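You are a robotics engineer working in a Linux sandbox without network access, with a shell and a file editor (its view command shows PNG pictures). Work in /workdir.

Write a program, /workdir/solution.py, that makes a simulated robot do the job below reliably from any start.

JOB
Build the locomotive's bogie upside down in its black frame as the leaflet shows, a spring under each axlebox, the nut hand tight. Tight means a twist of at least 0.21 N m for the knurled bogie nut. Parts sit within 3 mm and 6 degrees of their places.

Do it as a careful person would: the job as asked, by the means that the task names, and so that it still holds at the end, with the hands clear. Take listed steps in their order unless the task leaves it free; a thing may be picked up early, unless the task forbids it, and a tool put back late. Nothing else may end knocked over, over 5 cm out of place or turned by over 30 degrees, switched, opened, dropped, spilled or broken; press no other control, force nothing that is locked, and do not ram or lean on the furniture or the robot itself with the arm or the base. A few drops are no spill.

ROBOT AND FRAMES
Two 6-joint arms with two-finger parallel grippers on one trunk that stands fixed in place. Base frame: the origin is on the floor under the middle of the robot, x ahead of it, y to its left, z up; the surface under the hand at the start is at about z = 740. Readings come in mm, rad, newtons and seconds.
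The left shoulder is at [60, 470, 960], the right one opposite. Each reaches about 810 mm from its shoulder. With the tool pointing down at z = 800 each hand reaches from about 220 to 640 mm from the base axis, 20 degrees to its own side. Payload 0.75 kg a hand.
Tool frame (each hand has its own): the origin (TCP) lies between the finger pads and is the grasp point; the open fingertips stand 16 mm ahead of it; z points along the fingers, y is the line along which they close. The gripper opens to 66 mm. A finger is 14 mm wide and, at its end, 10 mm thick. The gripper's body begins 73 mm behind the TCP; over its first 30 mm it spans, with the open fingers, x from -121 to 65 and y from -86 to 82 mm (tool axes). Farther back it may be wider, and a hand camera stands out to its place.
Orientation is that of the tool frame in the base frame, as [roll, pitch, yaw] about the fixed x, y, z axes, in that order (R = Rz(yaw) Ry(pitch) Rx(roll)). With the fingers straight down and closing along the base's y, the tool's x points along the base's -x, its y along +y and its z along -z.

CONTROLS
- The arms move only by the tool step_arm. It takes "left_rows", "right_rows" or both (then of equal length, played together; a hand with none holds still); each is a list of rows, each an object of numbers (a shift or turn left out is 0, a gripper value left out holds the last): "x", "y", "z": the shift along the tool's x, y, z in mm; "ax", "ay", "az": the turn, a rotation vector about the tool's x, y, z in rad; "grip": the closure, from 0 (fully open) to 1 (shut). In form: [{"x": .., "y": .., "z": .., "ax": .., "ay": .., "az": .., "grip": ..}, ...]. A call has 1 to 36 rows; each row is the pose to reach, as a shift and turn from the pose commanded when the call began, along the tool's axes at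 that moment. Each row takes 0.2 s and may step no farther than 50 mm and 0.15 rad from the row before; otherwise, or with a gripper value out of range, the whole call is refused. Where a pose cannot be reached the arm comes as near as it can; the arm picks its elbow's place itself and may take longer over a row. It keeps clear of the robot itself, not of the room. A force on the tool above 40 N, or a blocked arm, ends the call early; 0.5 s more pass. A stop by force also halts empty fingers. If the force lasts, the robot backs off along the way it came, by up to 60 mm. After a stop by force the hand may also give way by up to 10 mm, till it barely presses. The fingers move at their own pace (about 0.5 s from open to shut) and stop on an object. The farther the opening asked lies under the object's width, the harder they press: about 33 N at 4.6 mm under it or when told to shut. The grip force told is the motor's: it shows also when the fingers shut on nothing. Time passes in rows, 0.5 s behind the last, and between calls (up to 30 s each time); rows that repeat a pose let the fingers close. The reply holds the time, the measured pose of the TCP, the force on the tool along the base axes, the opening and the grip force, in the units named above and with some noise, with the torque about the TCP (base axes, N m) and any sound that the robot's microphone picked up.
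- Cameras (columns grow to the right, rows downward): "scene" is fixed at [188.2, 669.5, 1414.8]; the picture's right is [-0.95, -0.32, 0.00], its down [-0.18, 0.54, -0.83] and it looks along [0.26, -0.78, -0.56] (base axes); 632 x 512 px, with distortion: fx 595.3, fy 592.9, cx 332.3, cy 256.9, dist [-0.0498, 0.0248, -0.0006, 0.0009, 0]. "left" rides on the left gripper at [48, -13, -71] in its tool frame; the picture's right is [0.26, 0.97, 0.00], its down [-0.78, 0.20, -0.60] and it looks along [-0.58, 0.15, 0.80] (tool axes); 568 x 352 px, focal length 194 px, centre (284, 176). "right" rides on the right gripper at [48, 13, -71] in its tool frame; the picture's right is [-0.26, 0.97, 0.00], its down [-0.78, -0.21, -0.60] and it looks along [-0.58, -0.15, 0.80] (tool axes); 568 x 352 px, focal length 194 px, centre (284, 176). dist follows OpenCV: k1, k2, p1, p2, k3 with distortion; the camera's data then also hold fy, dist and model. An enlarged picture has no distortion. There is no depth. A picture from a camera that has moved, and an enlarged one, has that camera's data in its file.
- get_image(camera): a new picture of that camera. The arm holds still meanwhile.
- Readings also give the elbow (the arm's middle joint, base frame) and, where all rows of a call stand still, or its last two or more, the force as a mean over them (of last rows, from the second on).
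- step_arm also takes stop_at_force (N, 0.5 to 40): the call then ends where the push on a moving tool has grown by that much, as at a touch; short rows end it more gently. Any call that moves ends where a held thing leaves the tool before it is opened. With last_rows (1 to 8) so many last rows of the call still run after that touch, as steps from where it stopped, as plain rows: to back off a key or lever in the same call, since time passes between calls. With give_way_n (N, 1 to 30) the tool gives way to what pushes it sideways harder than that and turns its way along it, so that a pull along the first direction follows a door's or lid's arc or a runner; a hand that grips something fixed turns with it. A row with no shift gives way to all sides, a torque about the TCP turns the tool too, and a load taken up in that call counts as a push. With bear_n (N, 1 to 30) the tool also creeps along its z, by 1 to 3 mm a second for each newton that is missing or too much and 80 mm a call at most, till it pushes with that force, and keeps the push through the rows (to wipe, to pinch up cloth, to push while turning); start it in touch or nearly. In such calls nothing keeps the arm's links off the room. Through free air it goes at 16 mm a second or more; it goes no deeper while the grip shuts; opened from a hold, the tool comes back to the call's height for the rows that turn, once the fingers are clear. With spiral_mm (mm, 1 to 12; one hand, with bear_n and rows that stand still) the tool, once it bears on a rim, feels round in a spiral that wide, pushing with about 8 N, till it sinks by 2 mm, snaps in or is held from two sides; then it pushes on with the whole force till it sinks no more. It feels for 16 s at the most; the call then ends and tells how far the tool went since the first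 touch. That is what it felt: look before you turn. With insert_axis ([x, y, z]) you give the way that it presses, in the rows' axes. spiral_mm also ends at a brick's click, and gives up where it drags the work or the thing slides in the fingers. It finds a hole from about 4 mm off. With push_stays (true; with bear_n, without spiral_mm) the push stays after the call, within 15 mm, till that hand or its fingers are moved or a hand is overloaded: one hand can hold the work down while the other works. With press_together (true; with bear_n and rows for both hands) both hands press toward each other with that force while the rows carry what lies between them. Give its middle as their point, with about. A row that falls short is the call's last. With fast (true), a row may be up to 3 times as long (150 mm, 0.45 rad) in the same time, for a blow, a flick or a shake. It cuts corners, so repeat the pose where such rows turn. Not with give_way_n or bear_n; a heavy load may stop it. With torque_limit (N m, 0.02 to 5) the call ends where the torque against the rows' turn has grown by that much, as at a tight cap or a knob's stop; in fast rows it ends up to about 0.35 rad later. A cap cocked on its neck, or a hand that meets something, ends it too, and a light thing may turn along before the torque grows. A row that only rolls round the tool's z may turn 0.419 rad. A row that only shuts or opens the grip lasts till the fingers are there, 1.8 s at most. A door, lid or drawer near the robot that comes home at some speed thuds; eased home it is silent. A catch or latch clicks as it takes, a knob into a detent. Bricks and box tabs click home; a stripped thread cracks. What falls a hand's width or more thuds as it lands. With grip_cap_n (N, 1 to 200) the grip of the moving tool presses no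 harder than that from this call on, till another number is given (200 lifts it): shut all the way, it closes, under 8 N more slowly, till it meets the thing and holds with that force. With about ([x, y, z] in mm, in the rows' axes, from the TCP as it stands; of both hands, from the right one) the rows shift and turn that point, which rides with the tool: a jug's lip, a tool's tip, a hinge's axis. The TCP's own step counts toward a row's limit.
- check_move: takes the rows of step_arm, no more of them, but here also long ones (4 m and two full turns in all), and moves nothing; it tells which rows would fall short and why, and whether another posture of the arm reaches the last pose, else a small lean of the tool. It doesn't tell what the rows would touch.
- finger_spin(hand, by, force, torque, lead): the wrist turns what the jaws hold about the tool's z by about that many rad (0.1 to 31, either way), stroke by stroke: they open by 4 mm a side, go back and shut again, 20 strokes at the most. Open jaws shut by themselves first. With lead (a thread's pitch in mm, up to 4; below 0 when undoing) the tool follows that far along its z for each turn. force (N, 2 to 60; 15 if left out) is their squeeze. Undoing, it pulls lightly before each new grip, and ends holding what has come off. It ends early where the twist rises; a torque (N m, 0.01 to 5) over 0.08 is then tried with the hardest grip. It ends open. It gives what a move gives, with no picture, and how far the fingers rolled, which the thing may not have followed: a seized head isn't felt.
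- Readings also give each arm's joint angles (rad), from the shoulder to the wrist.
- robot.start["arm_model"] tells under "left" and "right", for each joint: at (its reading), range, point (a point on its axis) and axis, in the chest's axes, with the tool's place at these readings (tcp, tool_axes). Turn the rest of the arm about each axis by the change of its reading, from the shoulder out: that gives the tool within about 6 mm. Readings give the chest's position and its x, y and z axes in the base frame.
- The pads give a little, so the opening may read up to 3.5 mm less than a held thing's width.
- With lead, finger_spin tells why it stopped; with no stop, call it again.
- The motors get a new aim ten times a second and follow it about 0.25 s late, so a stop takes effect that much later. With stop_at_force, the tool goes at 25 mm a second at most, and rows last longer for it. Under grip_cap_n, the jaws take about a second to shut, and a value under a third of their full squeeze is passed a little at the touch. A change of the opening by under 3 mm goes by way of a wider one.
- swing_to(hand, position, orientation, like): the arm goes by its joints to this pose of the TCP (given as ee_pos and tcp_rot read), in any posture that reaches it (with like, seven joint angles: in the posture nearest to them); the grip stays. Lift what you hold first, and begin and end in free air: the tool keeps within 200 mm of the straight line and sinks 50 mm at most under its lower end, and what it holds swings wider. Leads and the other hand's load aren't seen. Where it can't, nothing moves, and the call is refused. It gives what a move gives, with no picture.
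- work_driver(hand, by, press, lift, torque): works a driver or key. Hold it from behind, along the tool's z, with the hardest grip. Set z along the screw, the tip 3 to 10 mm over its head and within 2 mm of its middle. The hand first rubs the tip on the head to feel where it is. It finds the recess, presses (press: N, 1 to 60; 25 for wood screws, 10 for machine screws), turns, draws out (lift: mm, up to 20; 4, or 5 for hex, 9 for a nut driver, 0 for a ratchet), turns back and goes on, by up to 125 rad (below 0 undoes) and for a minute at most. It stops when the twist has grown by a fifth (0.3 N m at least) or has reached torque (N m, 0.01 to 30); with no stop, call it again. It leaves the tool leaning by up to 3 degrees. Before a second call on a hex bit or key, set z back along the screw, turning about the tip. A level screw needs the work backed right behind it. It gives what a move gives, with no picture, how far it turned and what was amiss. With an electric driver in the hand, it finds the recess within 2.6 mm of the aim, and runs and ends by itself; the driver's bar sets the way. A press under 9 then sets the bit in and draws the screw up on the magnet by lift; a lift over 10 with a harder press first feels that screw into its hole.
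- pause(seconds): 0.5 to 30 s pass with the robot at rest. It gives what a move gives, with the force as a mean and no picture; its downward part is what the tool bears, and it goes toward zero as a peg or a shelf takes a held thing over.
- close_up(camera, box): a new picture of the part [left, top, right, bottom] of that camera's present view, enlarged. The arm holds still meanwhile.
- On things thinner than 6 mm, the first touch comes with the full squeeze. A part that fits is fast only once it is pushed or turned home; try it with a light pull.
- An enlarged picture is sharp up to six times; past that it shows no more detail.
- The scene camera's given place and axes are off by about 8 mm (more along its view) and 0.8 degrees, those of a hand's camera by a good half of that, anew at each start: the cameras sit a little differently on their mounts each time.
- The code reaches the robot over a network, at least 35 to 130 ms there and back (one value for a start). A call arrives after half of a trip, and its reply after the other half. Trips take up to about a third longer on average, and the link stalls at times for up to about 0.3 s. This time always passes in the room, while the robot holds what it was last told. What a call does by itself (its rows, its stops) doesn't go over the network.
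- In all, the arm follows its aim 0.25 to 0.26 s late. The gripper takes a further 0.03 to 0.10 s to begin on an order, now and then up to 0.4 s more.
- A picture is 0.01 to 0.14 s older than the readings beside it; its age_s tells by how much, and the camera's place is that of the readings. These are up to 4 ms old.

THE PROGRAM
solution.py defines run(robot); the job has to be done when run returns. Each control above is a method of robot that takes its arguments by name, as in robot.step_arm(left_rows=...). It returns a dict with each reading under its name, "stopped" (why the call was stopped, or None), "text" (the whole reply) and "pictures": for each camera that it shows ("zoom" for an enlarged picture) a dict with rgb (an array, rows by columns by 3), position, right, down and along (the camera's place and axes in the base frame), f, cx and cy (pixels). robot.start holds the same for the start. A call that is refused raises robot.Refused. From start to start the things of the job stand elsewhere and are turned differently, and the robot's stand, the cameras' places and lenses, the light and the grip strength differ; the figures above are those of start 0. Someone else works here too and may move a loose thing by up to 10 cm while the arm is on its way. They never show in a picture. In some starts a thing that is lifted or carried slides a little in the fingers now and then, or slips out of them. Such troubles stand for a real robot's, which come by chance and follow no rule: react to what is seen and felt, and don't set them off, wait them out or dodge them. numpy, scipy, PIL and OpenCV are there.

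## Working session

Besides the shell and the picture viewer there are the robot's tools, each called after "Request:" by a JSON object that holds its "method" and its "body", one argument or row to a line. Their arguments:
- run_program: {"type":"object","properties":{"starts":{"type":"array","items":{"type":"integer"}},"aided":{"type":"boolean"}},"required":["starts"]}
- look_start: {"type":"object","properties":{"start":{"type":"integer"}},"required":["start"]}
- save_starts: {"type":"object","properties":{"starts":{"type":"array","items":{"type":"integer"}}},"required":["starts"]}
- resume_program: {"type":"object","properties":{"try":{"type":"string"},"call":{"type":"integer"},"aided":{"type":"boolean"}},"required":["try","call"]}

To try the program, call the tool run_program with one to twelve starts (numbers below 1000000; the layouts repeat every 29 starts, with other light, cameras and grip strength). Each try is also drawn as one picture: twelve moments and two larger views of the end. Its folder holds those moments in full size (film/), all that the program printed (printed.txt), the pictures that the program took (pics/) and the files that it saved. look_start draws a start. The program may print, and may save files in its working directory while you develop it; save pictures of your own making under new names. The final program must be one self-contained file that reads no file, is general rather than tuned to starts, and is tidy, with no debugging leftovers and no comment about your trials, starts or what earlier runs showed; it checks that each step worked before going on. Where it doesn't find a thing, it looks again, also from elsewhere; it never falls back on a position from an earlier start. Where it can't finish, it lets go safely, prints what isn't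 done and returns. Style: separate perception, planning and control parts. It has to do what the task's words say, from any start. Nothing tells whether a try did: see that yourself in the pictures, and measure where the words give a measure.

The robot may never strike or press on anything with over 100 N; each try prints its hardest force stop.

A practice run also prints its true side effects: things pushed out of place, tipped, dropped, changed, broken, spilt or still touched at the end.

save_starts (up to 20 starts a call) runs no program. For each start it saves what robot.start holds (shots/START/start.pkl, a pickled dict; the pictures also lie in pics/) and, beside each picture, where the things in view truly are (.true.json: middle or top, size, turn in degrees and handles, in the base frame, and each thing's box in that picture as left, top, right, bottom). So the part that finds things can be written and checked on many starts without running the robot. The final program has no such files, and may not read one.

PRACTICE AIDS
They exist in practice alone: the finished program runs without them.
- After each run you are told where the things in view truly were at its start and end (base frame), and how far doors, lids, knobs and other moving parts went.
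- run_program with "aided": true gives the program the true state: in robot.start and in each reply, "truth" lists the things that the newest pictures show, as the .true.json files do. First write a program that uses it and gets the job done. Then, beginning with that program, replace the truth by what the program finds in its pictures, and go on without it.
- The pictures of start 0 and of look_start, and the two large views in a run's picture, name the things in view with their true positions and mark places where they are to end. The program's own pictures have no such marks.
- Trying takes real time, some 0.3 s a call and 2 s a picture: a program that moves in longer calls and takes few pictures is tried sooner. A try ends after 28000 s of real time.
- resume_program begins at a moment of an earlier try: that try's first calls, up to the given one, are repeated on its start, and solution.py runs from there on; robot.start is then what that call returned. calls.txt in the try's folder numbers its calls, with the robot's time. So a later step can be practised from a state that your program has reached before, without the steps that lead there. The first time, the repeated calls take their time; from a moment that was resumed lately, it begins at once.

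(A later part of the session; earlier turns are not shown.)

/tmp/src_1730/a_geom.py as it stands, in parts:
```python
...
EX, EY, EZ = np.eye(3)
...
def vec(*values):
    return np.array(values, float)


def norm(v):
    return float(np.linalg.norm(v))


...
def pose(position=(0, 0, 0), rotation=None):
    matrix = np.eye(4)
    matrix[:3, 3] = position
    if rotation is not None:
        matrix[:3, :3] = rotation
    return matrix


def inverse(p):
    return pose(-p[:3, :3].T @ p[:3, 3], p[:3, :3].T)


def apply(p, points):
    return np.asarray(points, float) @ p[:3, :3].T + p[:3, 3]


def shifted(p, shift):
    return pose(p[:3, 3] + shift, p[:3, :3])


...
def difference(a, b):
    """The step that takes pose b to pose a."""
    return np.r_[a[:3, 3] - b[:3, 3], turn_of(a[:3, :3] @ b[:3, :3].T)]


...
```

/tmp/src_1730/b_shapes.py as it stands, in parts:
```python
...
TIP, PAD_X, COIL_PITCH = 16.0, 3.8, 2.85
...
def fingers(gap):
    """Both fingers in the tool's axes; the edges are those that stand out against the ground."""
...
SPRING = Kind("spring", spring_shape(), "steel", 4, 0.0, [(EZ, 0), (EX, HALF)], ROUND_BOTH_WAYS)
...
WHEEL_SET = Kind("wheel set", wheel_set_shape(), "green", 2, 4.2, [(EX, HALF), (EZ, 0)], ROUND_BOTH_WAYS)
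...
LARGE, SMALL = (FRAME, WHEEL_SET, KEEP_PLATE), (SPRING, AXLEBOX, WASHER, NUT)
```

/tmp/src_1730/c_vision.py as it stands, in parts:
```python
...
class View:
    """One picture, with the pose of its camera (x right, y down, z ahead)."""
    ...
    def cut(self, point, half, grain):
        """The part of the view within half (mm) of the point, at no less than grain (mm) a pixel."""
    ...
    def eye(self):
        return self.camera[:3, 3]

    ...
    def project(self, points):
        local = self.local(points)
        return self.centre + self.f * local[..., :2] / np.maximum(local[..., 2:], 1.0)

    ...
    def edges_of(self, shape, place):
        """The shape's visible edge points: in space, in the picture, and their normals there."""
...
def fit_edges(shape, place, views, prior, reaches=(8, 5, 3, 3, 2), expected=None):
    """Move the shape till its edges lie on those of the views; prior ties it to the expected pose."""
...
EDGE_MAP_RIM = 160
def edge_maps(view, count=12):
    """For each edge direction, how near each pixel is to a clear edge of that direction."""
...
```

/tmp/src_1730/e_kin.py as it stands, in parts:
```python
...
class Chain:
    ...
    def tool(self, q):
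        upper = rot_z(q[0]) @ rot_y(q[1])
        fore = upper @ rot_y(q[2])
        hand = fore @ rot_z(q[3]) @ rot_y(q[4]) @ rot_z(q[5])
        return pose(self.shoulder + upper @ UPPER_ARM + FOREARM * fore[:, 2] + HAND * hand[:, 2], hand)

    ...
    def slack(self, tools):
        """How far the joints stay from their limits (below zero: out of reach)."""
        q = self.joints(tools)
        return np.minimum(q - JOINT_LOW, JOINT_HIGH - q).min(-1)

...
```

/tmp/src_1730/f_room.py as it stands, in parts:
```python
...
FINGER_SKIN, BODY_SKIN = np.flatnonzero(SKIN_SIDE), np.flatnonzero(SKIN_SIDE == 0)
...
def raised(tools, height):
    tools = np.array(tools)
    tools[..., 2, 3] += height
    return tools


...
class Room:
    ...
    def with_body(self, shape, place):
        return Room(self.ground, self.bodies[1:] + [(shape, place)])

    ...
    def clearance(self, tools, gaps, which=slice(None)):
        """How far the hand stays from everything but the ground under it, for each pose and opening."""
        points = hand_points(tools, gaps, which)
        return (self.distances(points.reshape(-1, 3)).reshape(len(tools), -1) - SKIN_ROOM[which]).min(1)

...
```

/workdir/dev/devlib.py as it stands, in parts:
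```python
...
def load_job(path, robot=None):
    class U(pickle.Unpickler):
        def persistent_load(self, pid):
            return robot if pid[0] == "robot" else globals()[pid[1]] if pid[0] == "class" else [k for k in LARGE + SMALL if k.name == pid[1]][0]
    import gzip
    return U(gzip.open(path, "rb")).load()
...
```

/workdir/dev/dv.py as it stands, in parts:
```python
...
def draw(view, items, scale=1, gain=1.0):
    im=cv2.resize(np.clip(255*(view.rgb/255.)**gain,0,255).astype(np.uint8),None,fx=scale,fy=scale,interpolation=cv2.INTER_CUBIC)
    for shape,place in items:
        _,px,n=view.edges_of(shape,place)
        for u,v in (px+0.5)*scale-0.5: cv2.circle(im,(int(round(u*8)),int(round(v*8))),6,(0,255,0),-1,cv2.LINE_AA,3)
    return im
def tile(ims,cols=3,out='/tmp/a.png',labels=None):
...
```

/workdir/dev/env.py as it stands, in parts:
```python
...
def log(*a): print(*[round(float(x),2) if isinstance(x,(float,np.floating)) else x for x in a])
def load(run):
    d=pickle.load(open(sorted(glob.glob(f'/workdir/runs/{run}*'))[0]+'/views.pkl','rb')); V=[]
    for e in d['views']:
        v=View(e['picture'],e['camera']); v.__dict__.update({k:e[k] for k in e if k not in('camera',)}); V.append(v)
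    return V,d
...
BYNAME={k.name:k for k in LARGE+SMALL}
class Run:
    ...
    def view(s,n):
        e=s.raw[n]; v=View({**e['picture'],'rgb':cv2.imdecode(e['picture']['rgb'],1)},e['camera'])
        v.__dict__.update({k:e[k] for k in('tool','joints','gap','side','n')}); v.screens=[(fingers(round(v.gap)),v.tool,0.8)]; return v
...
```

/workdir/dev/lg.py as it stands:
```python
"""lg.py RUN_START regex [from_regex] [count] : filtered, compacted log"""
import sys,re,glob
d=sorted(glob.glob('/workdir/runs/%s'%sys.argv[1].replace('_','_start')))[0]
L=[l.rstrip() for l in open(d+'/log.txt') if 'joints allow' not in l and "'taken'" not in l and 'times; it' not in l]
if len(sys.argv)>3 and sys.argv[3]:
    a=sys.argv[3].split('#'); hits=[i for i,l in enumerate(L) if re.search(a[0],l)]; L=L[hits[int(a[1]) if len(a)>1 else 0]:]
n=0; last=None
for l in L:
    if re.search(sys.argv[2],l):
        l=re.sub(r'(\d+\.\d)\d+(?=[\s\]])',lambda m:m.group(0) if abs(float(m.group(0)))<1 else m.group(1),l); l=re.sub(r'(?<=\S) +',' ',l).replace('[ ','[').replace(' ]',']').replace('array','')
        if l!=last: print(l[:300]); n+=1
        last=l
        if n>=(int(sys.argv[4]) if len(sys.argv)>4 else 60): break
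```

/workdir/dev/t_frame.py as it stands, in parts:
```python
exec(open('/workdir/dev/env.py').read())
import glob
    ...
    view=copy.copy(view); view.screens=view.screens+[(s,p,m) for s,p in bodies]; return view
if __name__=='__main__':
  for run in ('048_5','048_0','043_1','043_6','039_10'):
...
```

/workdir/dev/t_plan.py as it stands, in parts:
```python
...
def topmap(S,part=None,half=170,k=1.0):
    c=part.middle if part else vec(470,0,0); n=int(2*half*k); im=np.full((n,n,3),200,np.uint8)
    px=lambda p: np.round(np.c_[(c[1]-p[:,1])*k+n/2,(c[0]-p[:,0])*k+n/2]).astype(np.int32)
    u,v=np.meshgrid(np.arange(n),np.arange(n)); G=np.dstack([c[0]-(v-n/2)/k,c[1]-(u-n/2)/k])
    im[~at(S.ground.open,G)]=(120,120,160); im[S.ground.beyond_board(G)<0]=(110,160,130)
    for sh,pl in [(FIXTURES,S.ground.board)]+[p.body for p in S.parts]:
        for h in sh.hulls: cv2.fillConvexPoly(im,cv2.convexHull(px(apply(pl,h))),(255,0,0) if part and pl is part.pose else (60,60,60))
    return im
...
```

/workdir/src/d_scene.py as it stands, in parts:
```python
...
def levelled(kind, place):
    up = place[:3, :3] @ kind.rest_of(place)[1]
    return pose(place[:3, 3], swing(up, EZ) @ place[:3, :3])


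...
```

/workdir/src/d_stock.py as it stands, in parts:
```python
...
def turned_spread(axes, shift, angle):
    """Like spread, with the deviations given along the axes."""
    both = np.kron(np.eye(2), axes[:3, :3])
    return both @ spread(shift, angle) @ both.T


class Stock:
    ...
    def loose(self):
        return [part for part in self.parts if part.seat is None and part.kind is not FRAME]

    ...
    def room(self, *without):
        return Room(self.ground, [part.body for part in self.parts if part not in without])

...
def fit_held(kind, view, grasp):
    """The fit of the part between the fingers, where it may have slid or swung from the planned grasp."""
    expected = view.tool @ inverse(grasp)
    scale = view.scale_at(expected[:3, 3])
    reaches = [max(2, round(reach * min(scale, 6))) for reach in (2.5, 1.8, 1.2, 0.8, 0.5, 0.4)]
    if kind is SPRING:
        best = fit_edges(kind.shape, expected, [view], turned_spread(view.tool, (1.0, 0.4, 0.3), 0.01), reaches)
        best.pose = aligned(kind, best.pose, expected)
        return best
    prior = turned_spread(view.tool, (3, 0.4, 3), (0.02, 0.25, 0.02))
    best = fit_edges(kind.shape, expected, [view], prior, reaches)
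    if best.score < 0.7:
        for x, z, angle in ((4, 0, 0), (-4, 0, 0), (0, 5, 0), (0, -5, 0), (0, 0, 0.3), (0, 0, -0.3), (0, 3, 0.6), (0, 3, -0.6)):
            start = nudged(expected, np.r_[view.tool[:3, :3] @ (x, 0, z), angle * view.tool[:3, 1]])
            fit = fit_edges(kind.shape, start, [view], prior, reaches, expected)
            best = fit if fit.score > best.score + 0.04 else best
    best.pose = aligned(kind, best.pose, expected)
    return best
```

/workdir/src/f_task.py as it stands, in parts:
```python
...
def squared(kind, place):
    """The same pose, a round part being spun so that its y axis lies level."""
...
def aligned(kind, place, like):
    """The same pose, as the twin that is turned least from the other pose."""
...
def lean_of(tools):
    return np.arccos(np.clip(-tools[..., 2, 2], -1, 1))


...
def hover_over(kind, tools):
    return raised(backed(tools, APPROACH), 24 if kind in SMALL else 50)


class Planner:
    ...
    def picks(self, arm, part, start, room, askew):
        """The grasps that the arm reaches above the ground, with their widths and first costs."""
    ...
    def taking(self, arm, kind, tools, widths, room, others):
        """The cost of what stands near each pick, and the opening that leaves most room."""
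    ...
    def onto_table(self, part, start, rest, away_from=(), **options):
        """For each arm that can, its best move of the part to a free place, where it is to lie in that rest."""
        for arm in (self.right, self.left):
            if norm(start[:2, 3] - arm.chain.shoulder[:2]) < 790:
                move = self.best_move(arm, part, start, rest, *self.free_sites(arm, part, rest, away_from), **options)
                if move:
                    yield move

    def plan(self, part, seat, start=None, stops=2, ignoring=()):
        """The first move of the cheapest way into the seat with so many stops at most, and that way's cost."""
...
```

```bash
cd /workdir; cat > /tmp/t.py <<'EOF'
exec(open('/workdir/dev/t_plan.py').read().split("if __name__")[0])
import glob
j=load_job(sorted(glob.glob('/workdir/runs/048_start9/job_*.pk'))[-1]); S=j.stock; P=j.planner; seat=[s for s in j.seats if not s.part][0]
p=[p for p in S.loose() if p.kind is WHEEL_SET][0]; print(p.pose)
for arm in (j.left,):
    others=S.room(p); start=squared(p.kind,p.pose); room=others.with_body(p.kind.shape,start)
    g,w,c=P.picks(arm,p,start,room,False)
    if not len(g): print(arm.side,'none'); continue
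    more,op=P.taking(arm,p.kind,start@g,w,room,others)
    cl=room.clearance(start@g,w+4.6,FINGER_SKIN); b=room.clearance(start@g,w+4.6,BODY_SKIN)
    hov=arm.chain.slack(np.array([hover_over(p.kind,start@g),raised(start@g,25)])).min(0)
    i=np.argsort(c+np.minimum(more,50))[:8]
    print(arm.side,len(g),np.min(c+more)); print(np.c_[cl,b,c,more,hov,w,np.degrees(lean_of(start@g))][i])
for rest in (0,1):
  for m in P.onto_table(p,p.pose,rest):
    print(rest,m.arm.side,m.cost,m.goal[:3,3],m.goal[:3,2],P.plan(p,seat,levelled(p.kind,m.goal),0)[1],P.plan(p,seat,levelled(p.kind,m.goal),1)[1])
cv2.imwrite('/tmp/a.png',topmap(S,None,420,0.9))
EOF
python3 /tmp/t.py
```

```text
[[ -0.    -0.2    0.98 631.66]
 [  0.    -0.98  -0.2  214.42]
 [  1.    -0.     0.   779.26]
 [  0.     0.     0.     1.  ]]
left 493 2.0856884315534505
[[ 2.37  7.    2.02  0.06  0.23 13.   26.85]
 [ 2.37  7.    2.07  0.07  0.22 13.   26.85]
 [ 2.41  7.    1.93  0.34  0.31 13.   33.26]
 [ 2.41  7.    2.45  0.27  0.29 13.   33.26]
 [ 2.41  7.    1.97  0.86  0.31 13.   33.26]
 [ 1.85  7.    2.25  0.61  0.26 13.   26.85]
 [ 2.37  7.    2.8   0.06  0.2  13.   26.85]
 [ 2.41  7.    2.41  0.45  0.29 13.   33.26]]
```

View /tmp/a.png

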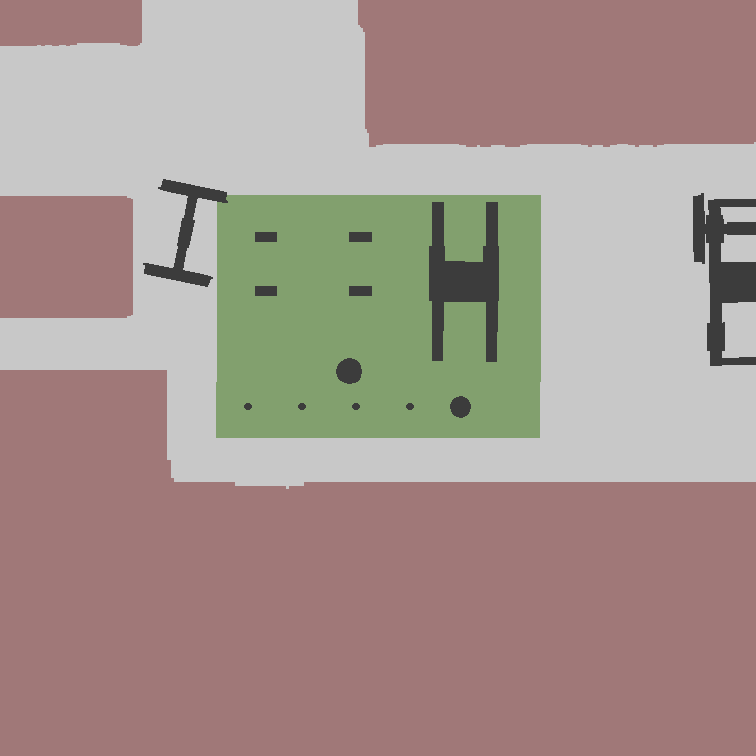

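```bash
cd /workdir; for r in 048_0 048_5 048_9 043_6 043_1; do echo $r; python3 dev/lg.py $r 'PLAN wheel|held|BARRED|SEATED wheel' 'PLAN wheel' 22 | grep -v "held 0.[6-9]" | cut -c1-130; done; python3 dev/lg.py 048_0 'PLAN|held|view' 'PLAN' 400 | grep -B2 "held 0.3" | cut -c1-150
```

```text
048_0
PLAN wheel set right seat [494.4 66.5 790.9] [441.2 -315.9 791.4] cost 3.3 lean [46.9 14.7] 13.0 27.0 22.0 [0. 0. 6.] t 840.2 cpu 
  held 0.42 331 [-0.03 -0.22 0.81 0.02 0.27 0.09] true-fit [0.62 0.66 -1.0] tilt 11/2
  held 0.44 334 [0.08 -0.26 0.06 -0.11 -0.05 -0.4] true-fit [1.2 1.5 -1.6] tilt 11/0
  held 0.47 331 [0.11 -0.06 -0.14 -0.03 -0.04 -0.1] true-fit [0.52 1.7 -2.1] tilt 12/0
  held 0.5 329 [0.58 -0.14 -0.13 0.05 0.37 0.19] true-fit [0.48 1.9 -1.5] tilt 12/0
  held 0.5 329 [-0.05 0.01 0.03 0. -0.02 0.01] true-fit [-0.04 1.5 -1.2] tilt 12/0
  held 0.45 327 [0.06 0.05 -0.05 -0.02 0.1 -0.09] true-fit [0.18 0.63 -2.5] tilt 12/1
PLAN wheel set right seat [334.6 -192.6 779.] [440.3 -316.4 791.5] cost 0.22 lean [0. 0.42] 13.0 27.0 22.0 [0. 0. 6.] t 914.6 cpu 
  SEATED wheel set 0.68 569 [-0.47 -0.78 -0.34 -0.36 0.09 0.08] true [438.6 -317.9 784.] tilt 11 in frame [-60.6 -0.69 44.]
PLAN wheel set left table [512.8 223.1 779.1] [400. 64. 789.] cost 1.0 lean [7.1 7.5] 13.0 27.0 22.0 [-0. 0. 6.] t 705.2 cpu 101.9
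  held 0.35 330 [-4.1 0. 0.55 -0.03 -0.26 -0.25] true-fit [2.1 0.59 -0.05] tilt 11/1
PLAN wheel set right seat [400.7 64.7 789.] [556.9 -346.5 791.4] cost 2.3 lean [30.8 7.9] 13.0 27.0 22.0 [0. -0. 6.] t 966.4 cpu 1
  SEATED wheel set 0.75 493 [-0.8 -0.98 -0.76 -0.36 0.09 -0.28] true [554.6 -346.8 784.] tilt 35 in frame [58.9 -0.76 44.]
  BARRED 12.6
048_5
PLAN wheel set right seat [495.9 -40.8 790.9] [460.4 -381.0 789.9] cost 1.7 lean [16.8 7.2] 13.0 27.0 22.0 [0. 0. 6.] t 598.9 cpu 
  held 0.58 235 [0.03 -0.01 1.1 -0.01 0.11 -0.04] true-fit [-2.0 3.6 -0.36] tilt 8/1
  held 0.59 234 [-0.01 -0.03 -0.01 -0. -0.02 -0.01] true-fit [-1.4 3. -0.21] tilt 8/1
  SEATED wheel set 0.67 542 [-0.57 -0.06 0.27 -0.04 -0.26 0.39] true [463.6 -378.3 784.] tilt 11 in frame [59.6 0.34 44.]
PLAN wheel set left table [548.3 134.6 778.8] [400. 32. 788.6] cost 2.2 lean [8.0 16.7] 13.0 27.0 22.0 [0. 0. 6.] t 311.6 cpu 86.2
  held 0.53 341 [0.1 0.29 0.62 -0.01 -0.14 -0.05] true-fit [1.2 -1.5 -2.7] tilt 7/1
PLAN wheel set right seat [400.7 32.1 788.6] [440.5 -499.3 788.8] cost 1.7 lean [16.7 7.4] 13.0 27.0 22.0 [-0. -0. 6.] t 666.4 cpu
  held 0.58 210 [0.55 -0.1 -0.45 0.02 0.46 0.17] true-fit [-3.6 3.1 -0.99] tilt 7/1
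  SEATED wheel set 0.7 550 [-1.0 -0.08 -0.02 0.02 0.1 0.02] true [442.8 -497.2 784.] tilt 11 in frame [-60.9 1.4 44.]
  !! 549 step_arm stopped in row 8 (right hand): the held thing left the tool; the commanded {'heard': 'thud'}
048_9
PLAN wheel set right seat [596.8 19.7 790.6] [637.0 -403.5 791.1] cost 8.3 lean [52.5 22.5] 11.0 25.0 20.0 [4.0 47.5 32.7] t 701.4
  SEATED wheel set 0.65 522 [0.51 -0.87 -0.57 -0.13 -0. 0.08] true [634.2 -404.2 784.] tilt 57 in frame [-59.9 1.0 44.]
043_6
PLAN wheel set right seat [498.4 63.6 790.6] [424.2 -254.4 784.2] cost 3.4 lean [47.1 14.6] 13.0 27.0 22.0 [0. -0. 6.] t 697.6 cpu
  held 0.43 388 [0.04 -0.4 1.6 0.08 1.4 0.29] true-fit [0.67 0.79 -1.8] tilt 33/2
  held 0.42 388 [0.19 -0.2 -0.02 0. 0.13 0.01] true-fit [0.58 0.85 -1.4] tilt 34/0
  BARRED 3.8
  held 0.52 406 [0.27 -0.05 1.0 -0.13 -16.2 -0.74] true-fit [-0.26 0.42 -3.2] tilt 36/16
  held 0.53 406 [-0.04 0.05 -0.15 -0. -0.05 0.] true-fit [0.27 1.1 -2.6] tilt 35/0
  SEATED wheel set 0.65 517 [-0.67 -0.26 -4.5 3.8 0.64 -0.99] true [423.4 -255.3 782.] tilt 33 in frame [58.6 -1.2 42.]
  SEATED wheel set 0.51 535 [-0.42 1.0 -3.2 1.7 0.29 -0.86] true [423.4 -255.3 782.] tilt 33 in frame [58.6 -1.2 42.]
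PLAN wheel set left table [539.0 192.3 782.5] [400. 48. 788.6] cost 1.5 lean [20.0 7.5] 13.0 27.0 22.0 [-6.9 0. 6.9] t 647.0 cpu 1
  held 0.55 366 [0.45 0.22 -0.98 -0. -0. -0.] true-fit [-0.07 0.06 -1.2] tilt 7/1
PLAN wheel set right seat [400.7 48.8 788.6] [306.0 -274.5 783.2] cost 2.0 lean [21.0 14.7] 13.0 27.0 22.0 [0. 0. 6.] t 808.9 cpu 
  SEATED wheel set 0.67 573 [-0.15 -1. -1.8 -0.22 -0.04 0.23] true [305.3 -274.4 784.] tilt 33 in frame [-61. -0.41 44.]
043_1
PLAN wheel set right table [546.3 74.1 790.9] [400. -464. 779.] cost 7.2 lean [49.1 22.5] 13.0 27.0 22.0 [-6.4 0. 8.6] t 417.7 cpu
  held 0.44 303 [0.39 0.34 1.9 0.22 1.0 0.53] true-fit [0.81 -2.2 -2.6] tilt 38/3
  held 0.26 144 [0.2 -0.15 0.06 0.05 0.26 -0.03] true-fit [-0.95 1.3 0.92] tilt 5/0
  held 0.36 153 [-0.32 0.18 -0. 0.05 0.05 0.] true-fit [-2.2 0.02 0.6] tilt 2/2
  held 0.39 154 [-0.34 0.18 0.02 0.06 0.07 0.] true-fit [-2.1 0.1 0.08] tilt 1/1
  BARRED 6.33
  held 0.4 155 [-0.34 0.27 0.02 0.05 0.02 0.] true-fit [-2.1 -0.25 0.39] tilt 1/1
  held 0.53 625 [0.36 -0.03 1.2 0.3 -0.25 0.34] true-fit [0.6 -0.06 0.08] tilt 0/1
  held 0.57 567 [-0.08 0.11 -0.22 -0.2 0.05 0.3] true-fit [2.0 1.3 0.69] tilt 0/0
  held 0.53 589 [-0.26 0.09 0.42 -0.22 0.09 0.25] true-fit [-0.49 -0.68 -0.34] tilt 1/1
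  held 0.54 641 [-0.56 -0.06 0.19 0.19 -0.58 0.16] true-fit [-0.02 0.2 -0.44] tilt 1/1
  held 0.52 607 [-0.31 -0.05 0.39 -0.24 -0.35 -0.04] true-fit [0.31 0.17 -0.89] tilt 0/1
  held 0.54 640 [-1.1 -0.11 1.1 0.36 -0.95 0.39] true-fit [0.28 -0.28 -1.3] tilt 0/1
  held 0.54 642 [0.05 0. -0.04 -0.07 0.13 0.05] true-fit [0.8 -0.12 -0.87] tilt 1/0
PLAN wheel set right seat [401.8 -462.1 779.] [570.3 -248.0 784.1] cost 0.56 lean [7.5 16.9] 13.0 27.0 22.0 [0. 0. 6.] t 968.4 cpu
  held 0.49 321 [-0.23 -0.03 -0.18 0.01 -0.13 0.09] true-fit [0.82 -0.67 -1.5] tilt 60/1
  SEATED wheel set 0.71 582 [-0.85 0.11 -2.1 0.06 0.14 0.05] true [569.3 -247.1 784.] tilt 56 in frame [-60.3 -1.6 44.]
PLAN wheel set left table [543.1 178.9 790.1] [448. 64. 788.6] cost 1.7 lean [21.1 21.0] 13.0 27.0 22.0 [-0. -0. 6.] t 913.4 cpu 1
  held 0.47 388 [0.25 0. -0.79 -0.07 -0.51 -0.24] true-fit [0.42 -0.65 -1.0] tilt 42/1
PLAN wheel set right seat [447.6 64.5 788.6] [521.6 -356.3 784.0] cost 2.8 lean [33.2 15.2] 13.0 27.0 22.0 [0. -0. 6.] t 1034.3 cp
    view 50 f 788
    view 51 f 836
  held 0.36 131 [-0.56 0.16 -0.08 0.01 0.04 0.03] true-fit [-0.6 -1.5 -2.1] tilt 160/20
--
    view 138 f 295
    view 139 f 201
  held 0.35 330 [-4.1 0. 0.55 -0.03 -0.26 -0.25] true-fit [2.1 0.59 -0.05] tilt 11/1
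```

```bash
cd /workdir; cat > dev/t_held.py <<'EOF'
exec(open('/workdir/dev/env.py').read())
import glob,re,collections,sys
def held_cases(runs):
    out=[]
    for run in runs:
        R=Run(run); n=None; fresh=False
        for l in open(R.d+'/log.txt'):
            if l.startswith('    view'): n=int(l.split()[1])
            if l.startswith('PLAN'): fresh=True
            if l.startswith('  held') and fresh and n in R.raw:
                fresh=False; f=[f for f in R.fits if f[0]==n][0]; v=R.view(n); out.append((run,n,BYNAME[f[1]],v,inverse(f[2])@v.tool,f[3]))
    return out
def evaluate(C,fit_held):
    T=collections.defaultdict(list)
    for run,n,kind,v,g,sc in C:
        row=[]
        for d in ((0,0,0),(0,0,2.5),(0,0,5),(3,0,4),(-3,0,4)):
            wrong=inverse(shifted(inverse(g),-vec(*d)))
            fit=fit_held(kind,v,wrong); row+=[norm((inverse(v.tool)@fit.pose-inverse(g))[:3,3]),fit.score]
        T[kind.name].append(row)
        if row[0]>1.2: print('  false',run,n,kind.name,np.round(row[:2],2))
    for k,r in T.items():
        r=np.array(r); print(k,len(r),'ok',(r[:,::2]<1.2).sum(0),'score',np.percentile(r[:,1],(0,10,50)).round(2),'wrong scores',np.sort(r[:,1::2][r[:,::2]>1.2])[-3:].round(2))
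if __name__=='__main__':
    C=held_cases(['048_0','048_2','048_5','048_9','043_6','043_3','043_4']); evaluate(C,fit_held)
    ims=[]
    for run,n,kind,v,g,sc in [c for c in C if c[2] is SPRING][::4][:8]+[c for c in C if c[2] is WHEEL_SET][::2][:4]:
        P=v.tool@inverse(g); c=v.cut(P[:3,3],16,0.01) if kind is SPRING else v; ims.append(draw(c,[(kind.shape,P)],330/c.size[0],0.7))
    tile(ims,4)
EOF
time python3 dev/t_held.py
```

```text
  false 048_5 120 wheel set [2.5 0.6]
spring 26 ok [26  0  0  0  0] score [0.41 0.46 0.53] wrong scores [0.49 0.5  0.53]
axlebox 16 ok [16 15 16 15  7] score [0.48 0.5  0.53] wrong scores [0.49 0.62 0.62]
wheel set 8 ok [7 3 5 1 1] score [0.35 0.41 0.59] wrong scores [0.59 0.6  0.62]
keep plate 3 ok [3 3 3 3 3] score [0.75 0.75 0.76] wrong scores []
washer 1 ok [1 1 1 1 1] score [0.75 0.75 0.75] wrong scores []
nut 1 ok [1 1 1 1 1] score [0.78 0.78 0.78] wrong scores []
real	0m40.698s
user	0m34.939s
sys	0m5.736s
```

View /tmp/a.png

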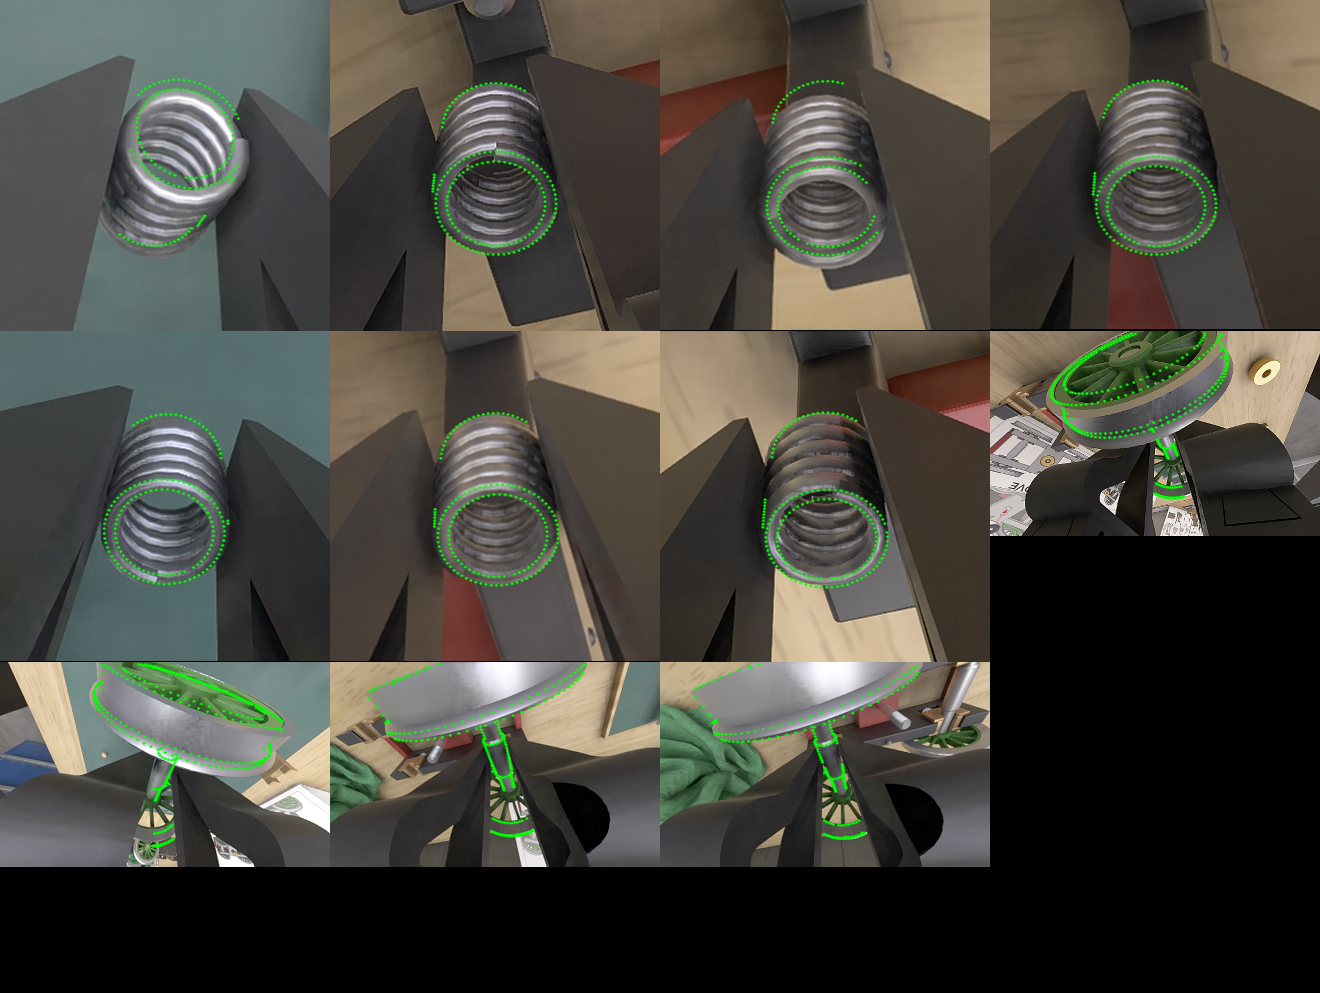

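```bash
cd /workdir; cat > /tmp/t.py <<'EOF'
exec(open('/workdir/dev/t_held.py').read().split("if __name__")[0])
C=held_cases(['048_0','048_2','048_5','048_9','043_6','043_3','043_4','043_0','043_7'])
pickle.dump([(r,n,k.name,dict(f=v.f,cx=v.centre[0]+.5,cy=v.centre[1]+.5,rgb=v.rgb),v.camera,v.tool,v.gap,g,s) for r,n,k,v,g,s in C],open('/tmp/held.pk','wb')); print(len(C))
EOF
python3 /tmp/t.py
cat > /tmp/fh.py <<'EOF'
def edge_support(shape, place, view, changes):
    """How well the view's edges bear out the shape after each of these small changes (poses in its own axes)."""
    points, _, normals = view.edges_of(shape, place)
    if len(points) < 8:
        return np.zeros(len(changes))
    pick = np.linspace(0, len(points) - 1, min(160, len(points))).astype(int)
    maps, moved = np.array(edge_maps(view)), place @ changes
    bins = np.round(np.arctan2(normals[pick, 1], normals[pick, 0]) / math.pi * len(maps)).astype(int) % len(maps)
    pixels = view.project(apply(inverse(place), points[pick]) @ moved[:, :3, :3].transpose(0, 2, 1) + moved[:, None, :3, 3])
    u, v = np.moveaxis(np.clip(pixels, -9, view.size + 9).round().astype(int) + EDGE_MAP_RIM, -1, 0)
    return maps[bins, v, u].mean(1)

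def fit_held2(kind, view, grasp):
    """The fit of the part between the fingers, where it may have slid or swung from the planned grasp."""
    expected = view.tool @ inverse(grasp)
    pad = vec(0, 0, min(inverse(grasp)[2, 3], TIP - 4))
    ways = np.stack(np.meshgrid(np.arange(-6, 6.1, 0.5), np.arange(-3, 8.1, 0.5), np.arange(-20, 21, 2.0 if kind in LARGE else 5.0)), -1).reshape(-1, 3)
    changes = np.tile(np.eye(4), (len(ways), 1, 1))
    changes[:, :3, :3] = Rotation.from_euler("y", ways[:, 2:], degrees=True).as_matrix()
    changes[:, :3, 3] = pad - changes[:, :3, :3] @ pad + ways[:, :2] @ np.array([EX, EZ])
    changes = grasp @ changes @ inverse(grasp)
    unlikely = PEN * np.sqrt(((ways / (1.5, 2.5, 6.0)) ** 2).sum(1))
    coarse = view.cut(expected[:3, 3], 2.5 * kind.shape.radius + 12, GRAIN)
    merit = edge_support(kind.shape, expected, coarse, changes) - unlikely
    prior, fits = turned_spread(view.tool, (1.0, 0.4, 0.7), (0.02, 0.05, 0.02)), []
    for _ in range(4):
        best = merit.argmax()
        fit = fit_edges(kind.shape, expected @ changes[best], [coarse], prior, (3, 3, 2, 2))
        fits.append((fit.score - unlikely[best], fit))
        merit[(np.abs(ways - ways[best]) < (1.2, 2.2, 6)).all(1)] = -1
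    fit = max(fits, key=lambda entry: entry[0])[1]
    fit.pose = aligned(kind, fit.pose, expected)
    return fit
EOF
cat > /tmp/t2.py <<'EOF'
exec(open('/workdir/dev/t_held.py').read().split("if __name__")[0]); exec(open('/tmp/fh.py').read())
C=[]
for r,n,k,p,cam,tool,gap,g,s in pickle.load(open('/tmp/held.pk','rb')):
    v=View(p,cam); v.tool,v.gap,v.n=tool,gap,n; v.screens=[(fingers(round(gap)),tool,0.8)]; C.append((r,n,BYNAME[k],v,g,s))
PEN,GRAIN=float(sys.argv[1]),float(sys.argv[2])
C2=[]; ims=[]; lab=[]
for r,n,k,v,g,s in C:
    f=fit_held2(k,v,g); d=difference(inverse(v.tool)@f.pose,inverse(g))
    if norm(d[:3])>1.0 or norm(d[3:])>0.05:
        print(r,n,k.name,round(s,2),round(f.score,2),d*np.r_[1,1,1,57,57,57])
        c=v.cut(f.pose[:3,3],k.shape.radius+7,0.01) if k in SMALL else v; ims.append(draw(c,[(k.shape,f.pose)],330/c.size[0],0.7)); lab.append('%s %d'%(r,n))
    C2.append((r,n,k,v,inverse(f.pose)@v.tool,s))
if ims: tile(ims[:16],4,labels=lab[:16])
evaluate(C2,fit_held2)
EOF
time python3 /tmp/t2.py 0.015 0.15
```

```text
67
048_0 51 spring 0.36 0.61 [-0.32  0.09 -1.87 -0.    1.28 -0.  ]
048_0 60 spring 0.57 0.63 [-0.76  0.03  0.18 -0.81 -4.13  0.01]
048_0 67 spring 0.52 0.68 [-1.84  0.    2.53  0.24  2.94  0.41]
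048_0 70 spring 0.57 0.61 [-0.64 -0.05  0.57  0.51 -4.09 -0.01]
048_0 75 spring 0.45 0.68 [-2.26  0.25  1.56 -0.39 -6.55 -0.  ]
048_0 81 spring 0.48 0.61 [-1.15  0.12  2.55  0.05 -4.93 -0.02]
048_0 121 wheel set 0.42 0.66 [ 0.17  0.02 -1.99  0.05  2.86  0.21]
048_0 139 wheel set 0.35 0.54 [ 2.04  0.25 -0.17 -0.01  3.98 -0.24]
048_2 63 spring 0.54 0.61 [-0.23 -0.12 -1.93  0.58 -2.04 -0.  ]
048_2 69 spring 0.45 0.61 [-1.23  0.03  1.2   0.43 -6.32 -0.01]
048_2 80 spring 0.41 0.55 [ -1.12   0.05  -0.12  -0.11 -16.44  -0.01]
048_5 47 spring 0.54 0.73 [-0.59 -0.01  1.16 -0.42  0.99 -0.  ]
048_5 53 spring 0.54 0.67 [-0.59 -0.15  1.27  0.07  0.24  0.  ]
048_5 59 spring 0.59 0.59 [-0.03  0.02  0.31 -1.14 -2.74  0.15]
048_5 66 spring 0.43 0.63 [ -0.75   0.06   0.13  -0.57 -15.86   0.03]
048_5 69 spring 0.52 0.72 [-0.7  -0.19  1.52 -0.18  0.7  -0.  ]
048_5 103 axlebox 0.61 0.58 [-1.1  -0.03  0.42  0.06 -5.6  -0.01]
048_5 120 wheel set 0.53 0.6 [-0.02 -0.03 -1.3   0.    1.57  0.  ]
048_9 54 spring 0.52 0.61 [-1.74 -0.07  4.45  0.28 -4.98 -0.  ]
048_9 60 spring 0.52 0.62 [-0.39 -0.19  1.19  0.25 -1.35 -0.  ]
048_9 73 spring 0.52 0.54 [-1.22  0.06  1.37  0.3  -4.83 -0.04]
048_9 76 spring 0.37 0.64 [-1.99 -0.    2.17  0.17 -4.13 -0.02]
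048_9 98 axlebox 0.55 0.6 [-1.22 -0.23  0.71  0.75 -4.32  0.29]
043_3 79 spring 0.5 0.69 [-1.4  -0.15  2.27 -0.15  1.17  0.01]
043_3 85 spring 0.52 0.64 [-1.57 -0.14  2.88  0.07  1.25  0.01]
043_7 54 spring 0.52 0.62 [ -1.46  -0.08   0.87   0.34 -10.12  -0.03]
043_7 59 spring 0.46 0.58 [-1.48  0.2   1.65  0.09 -5.33 -0.02]
043_7 62 spring 0.48 0.6 [-1.49 -0.28  2.61  0.42 -5.27 -0.  ]
043_7 71 spring 0.41 0.67 [-2.42  0.1   2.33  0.73 -1.22 -0.3 ]
043_7 74 spring 0.48 0.61 [-1.17 -0.04  1.49 -0.59 -3.74 -0.  ]
043_7 79 spring 0.36 0.48 [ 0.4  -0.22 -2.26 -0.66 -6.04  0.1 ]
  false 048_0 51 spring [2.4  0.65]
  false 048_0 60 spring [2.06 0.71]
  false 048_0 67 spring [2.73 0.67]
  false 048_0 81 spring [3.18 0.58]
  false 048_5 103 axlebox [1.49 0.61]
  false 048_9 73 spring [3.26 0.54]
  false 043_3 71 spring [1.36 0.68]
  false 043_3 85 spring [1.32 0.66]
  false 043_7 59 spring [3.55 0.62]
  false 043_7 62 spring [2.76 0.56]
  false 043_7 79 spring [1.82 0.54]
spring 33 ok [23 20 23 21 18] score [0.54 0.56 0.63] wrong scores [0.71 0.72 0.73]
axlebox 21 ok [20 19 19 20 20] score [0.46 0.48 0.53] wrong scores [0.61 0.61 0.62]
wheel set 8 ok [8 8 8 6 7] score [0.54 0.56 0.61] wrong scores [0.57 0.59 0.6 ]
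keep plate 3 ok [3 3 3 3 3] score [0.75 0.75 0.76] wrong scores []
washer 1 ok [1 1 1 1 1] score [0.74 0.74 0.74] wrong scores []
nut 1 ok [1 1 1 1 1] score [0.78 0.78 0.78] wrong scores []
real	2m3.970s
user	1m25.463s
sys	0m38.978s
```

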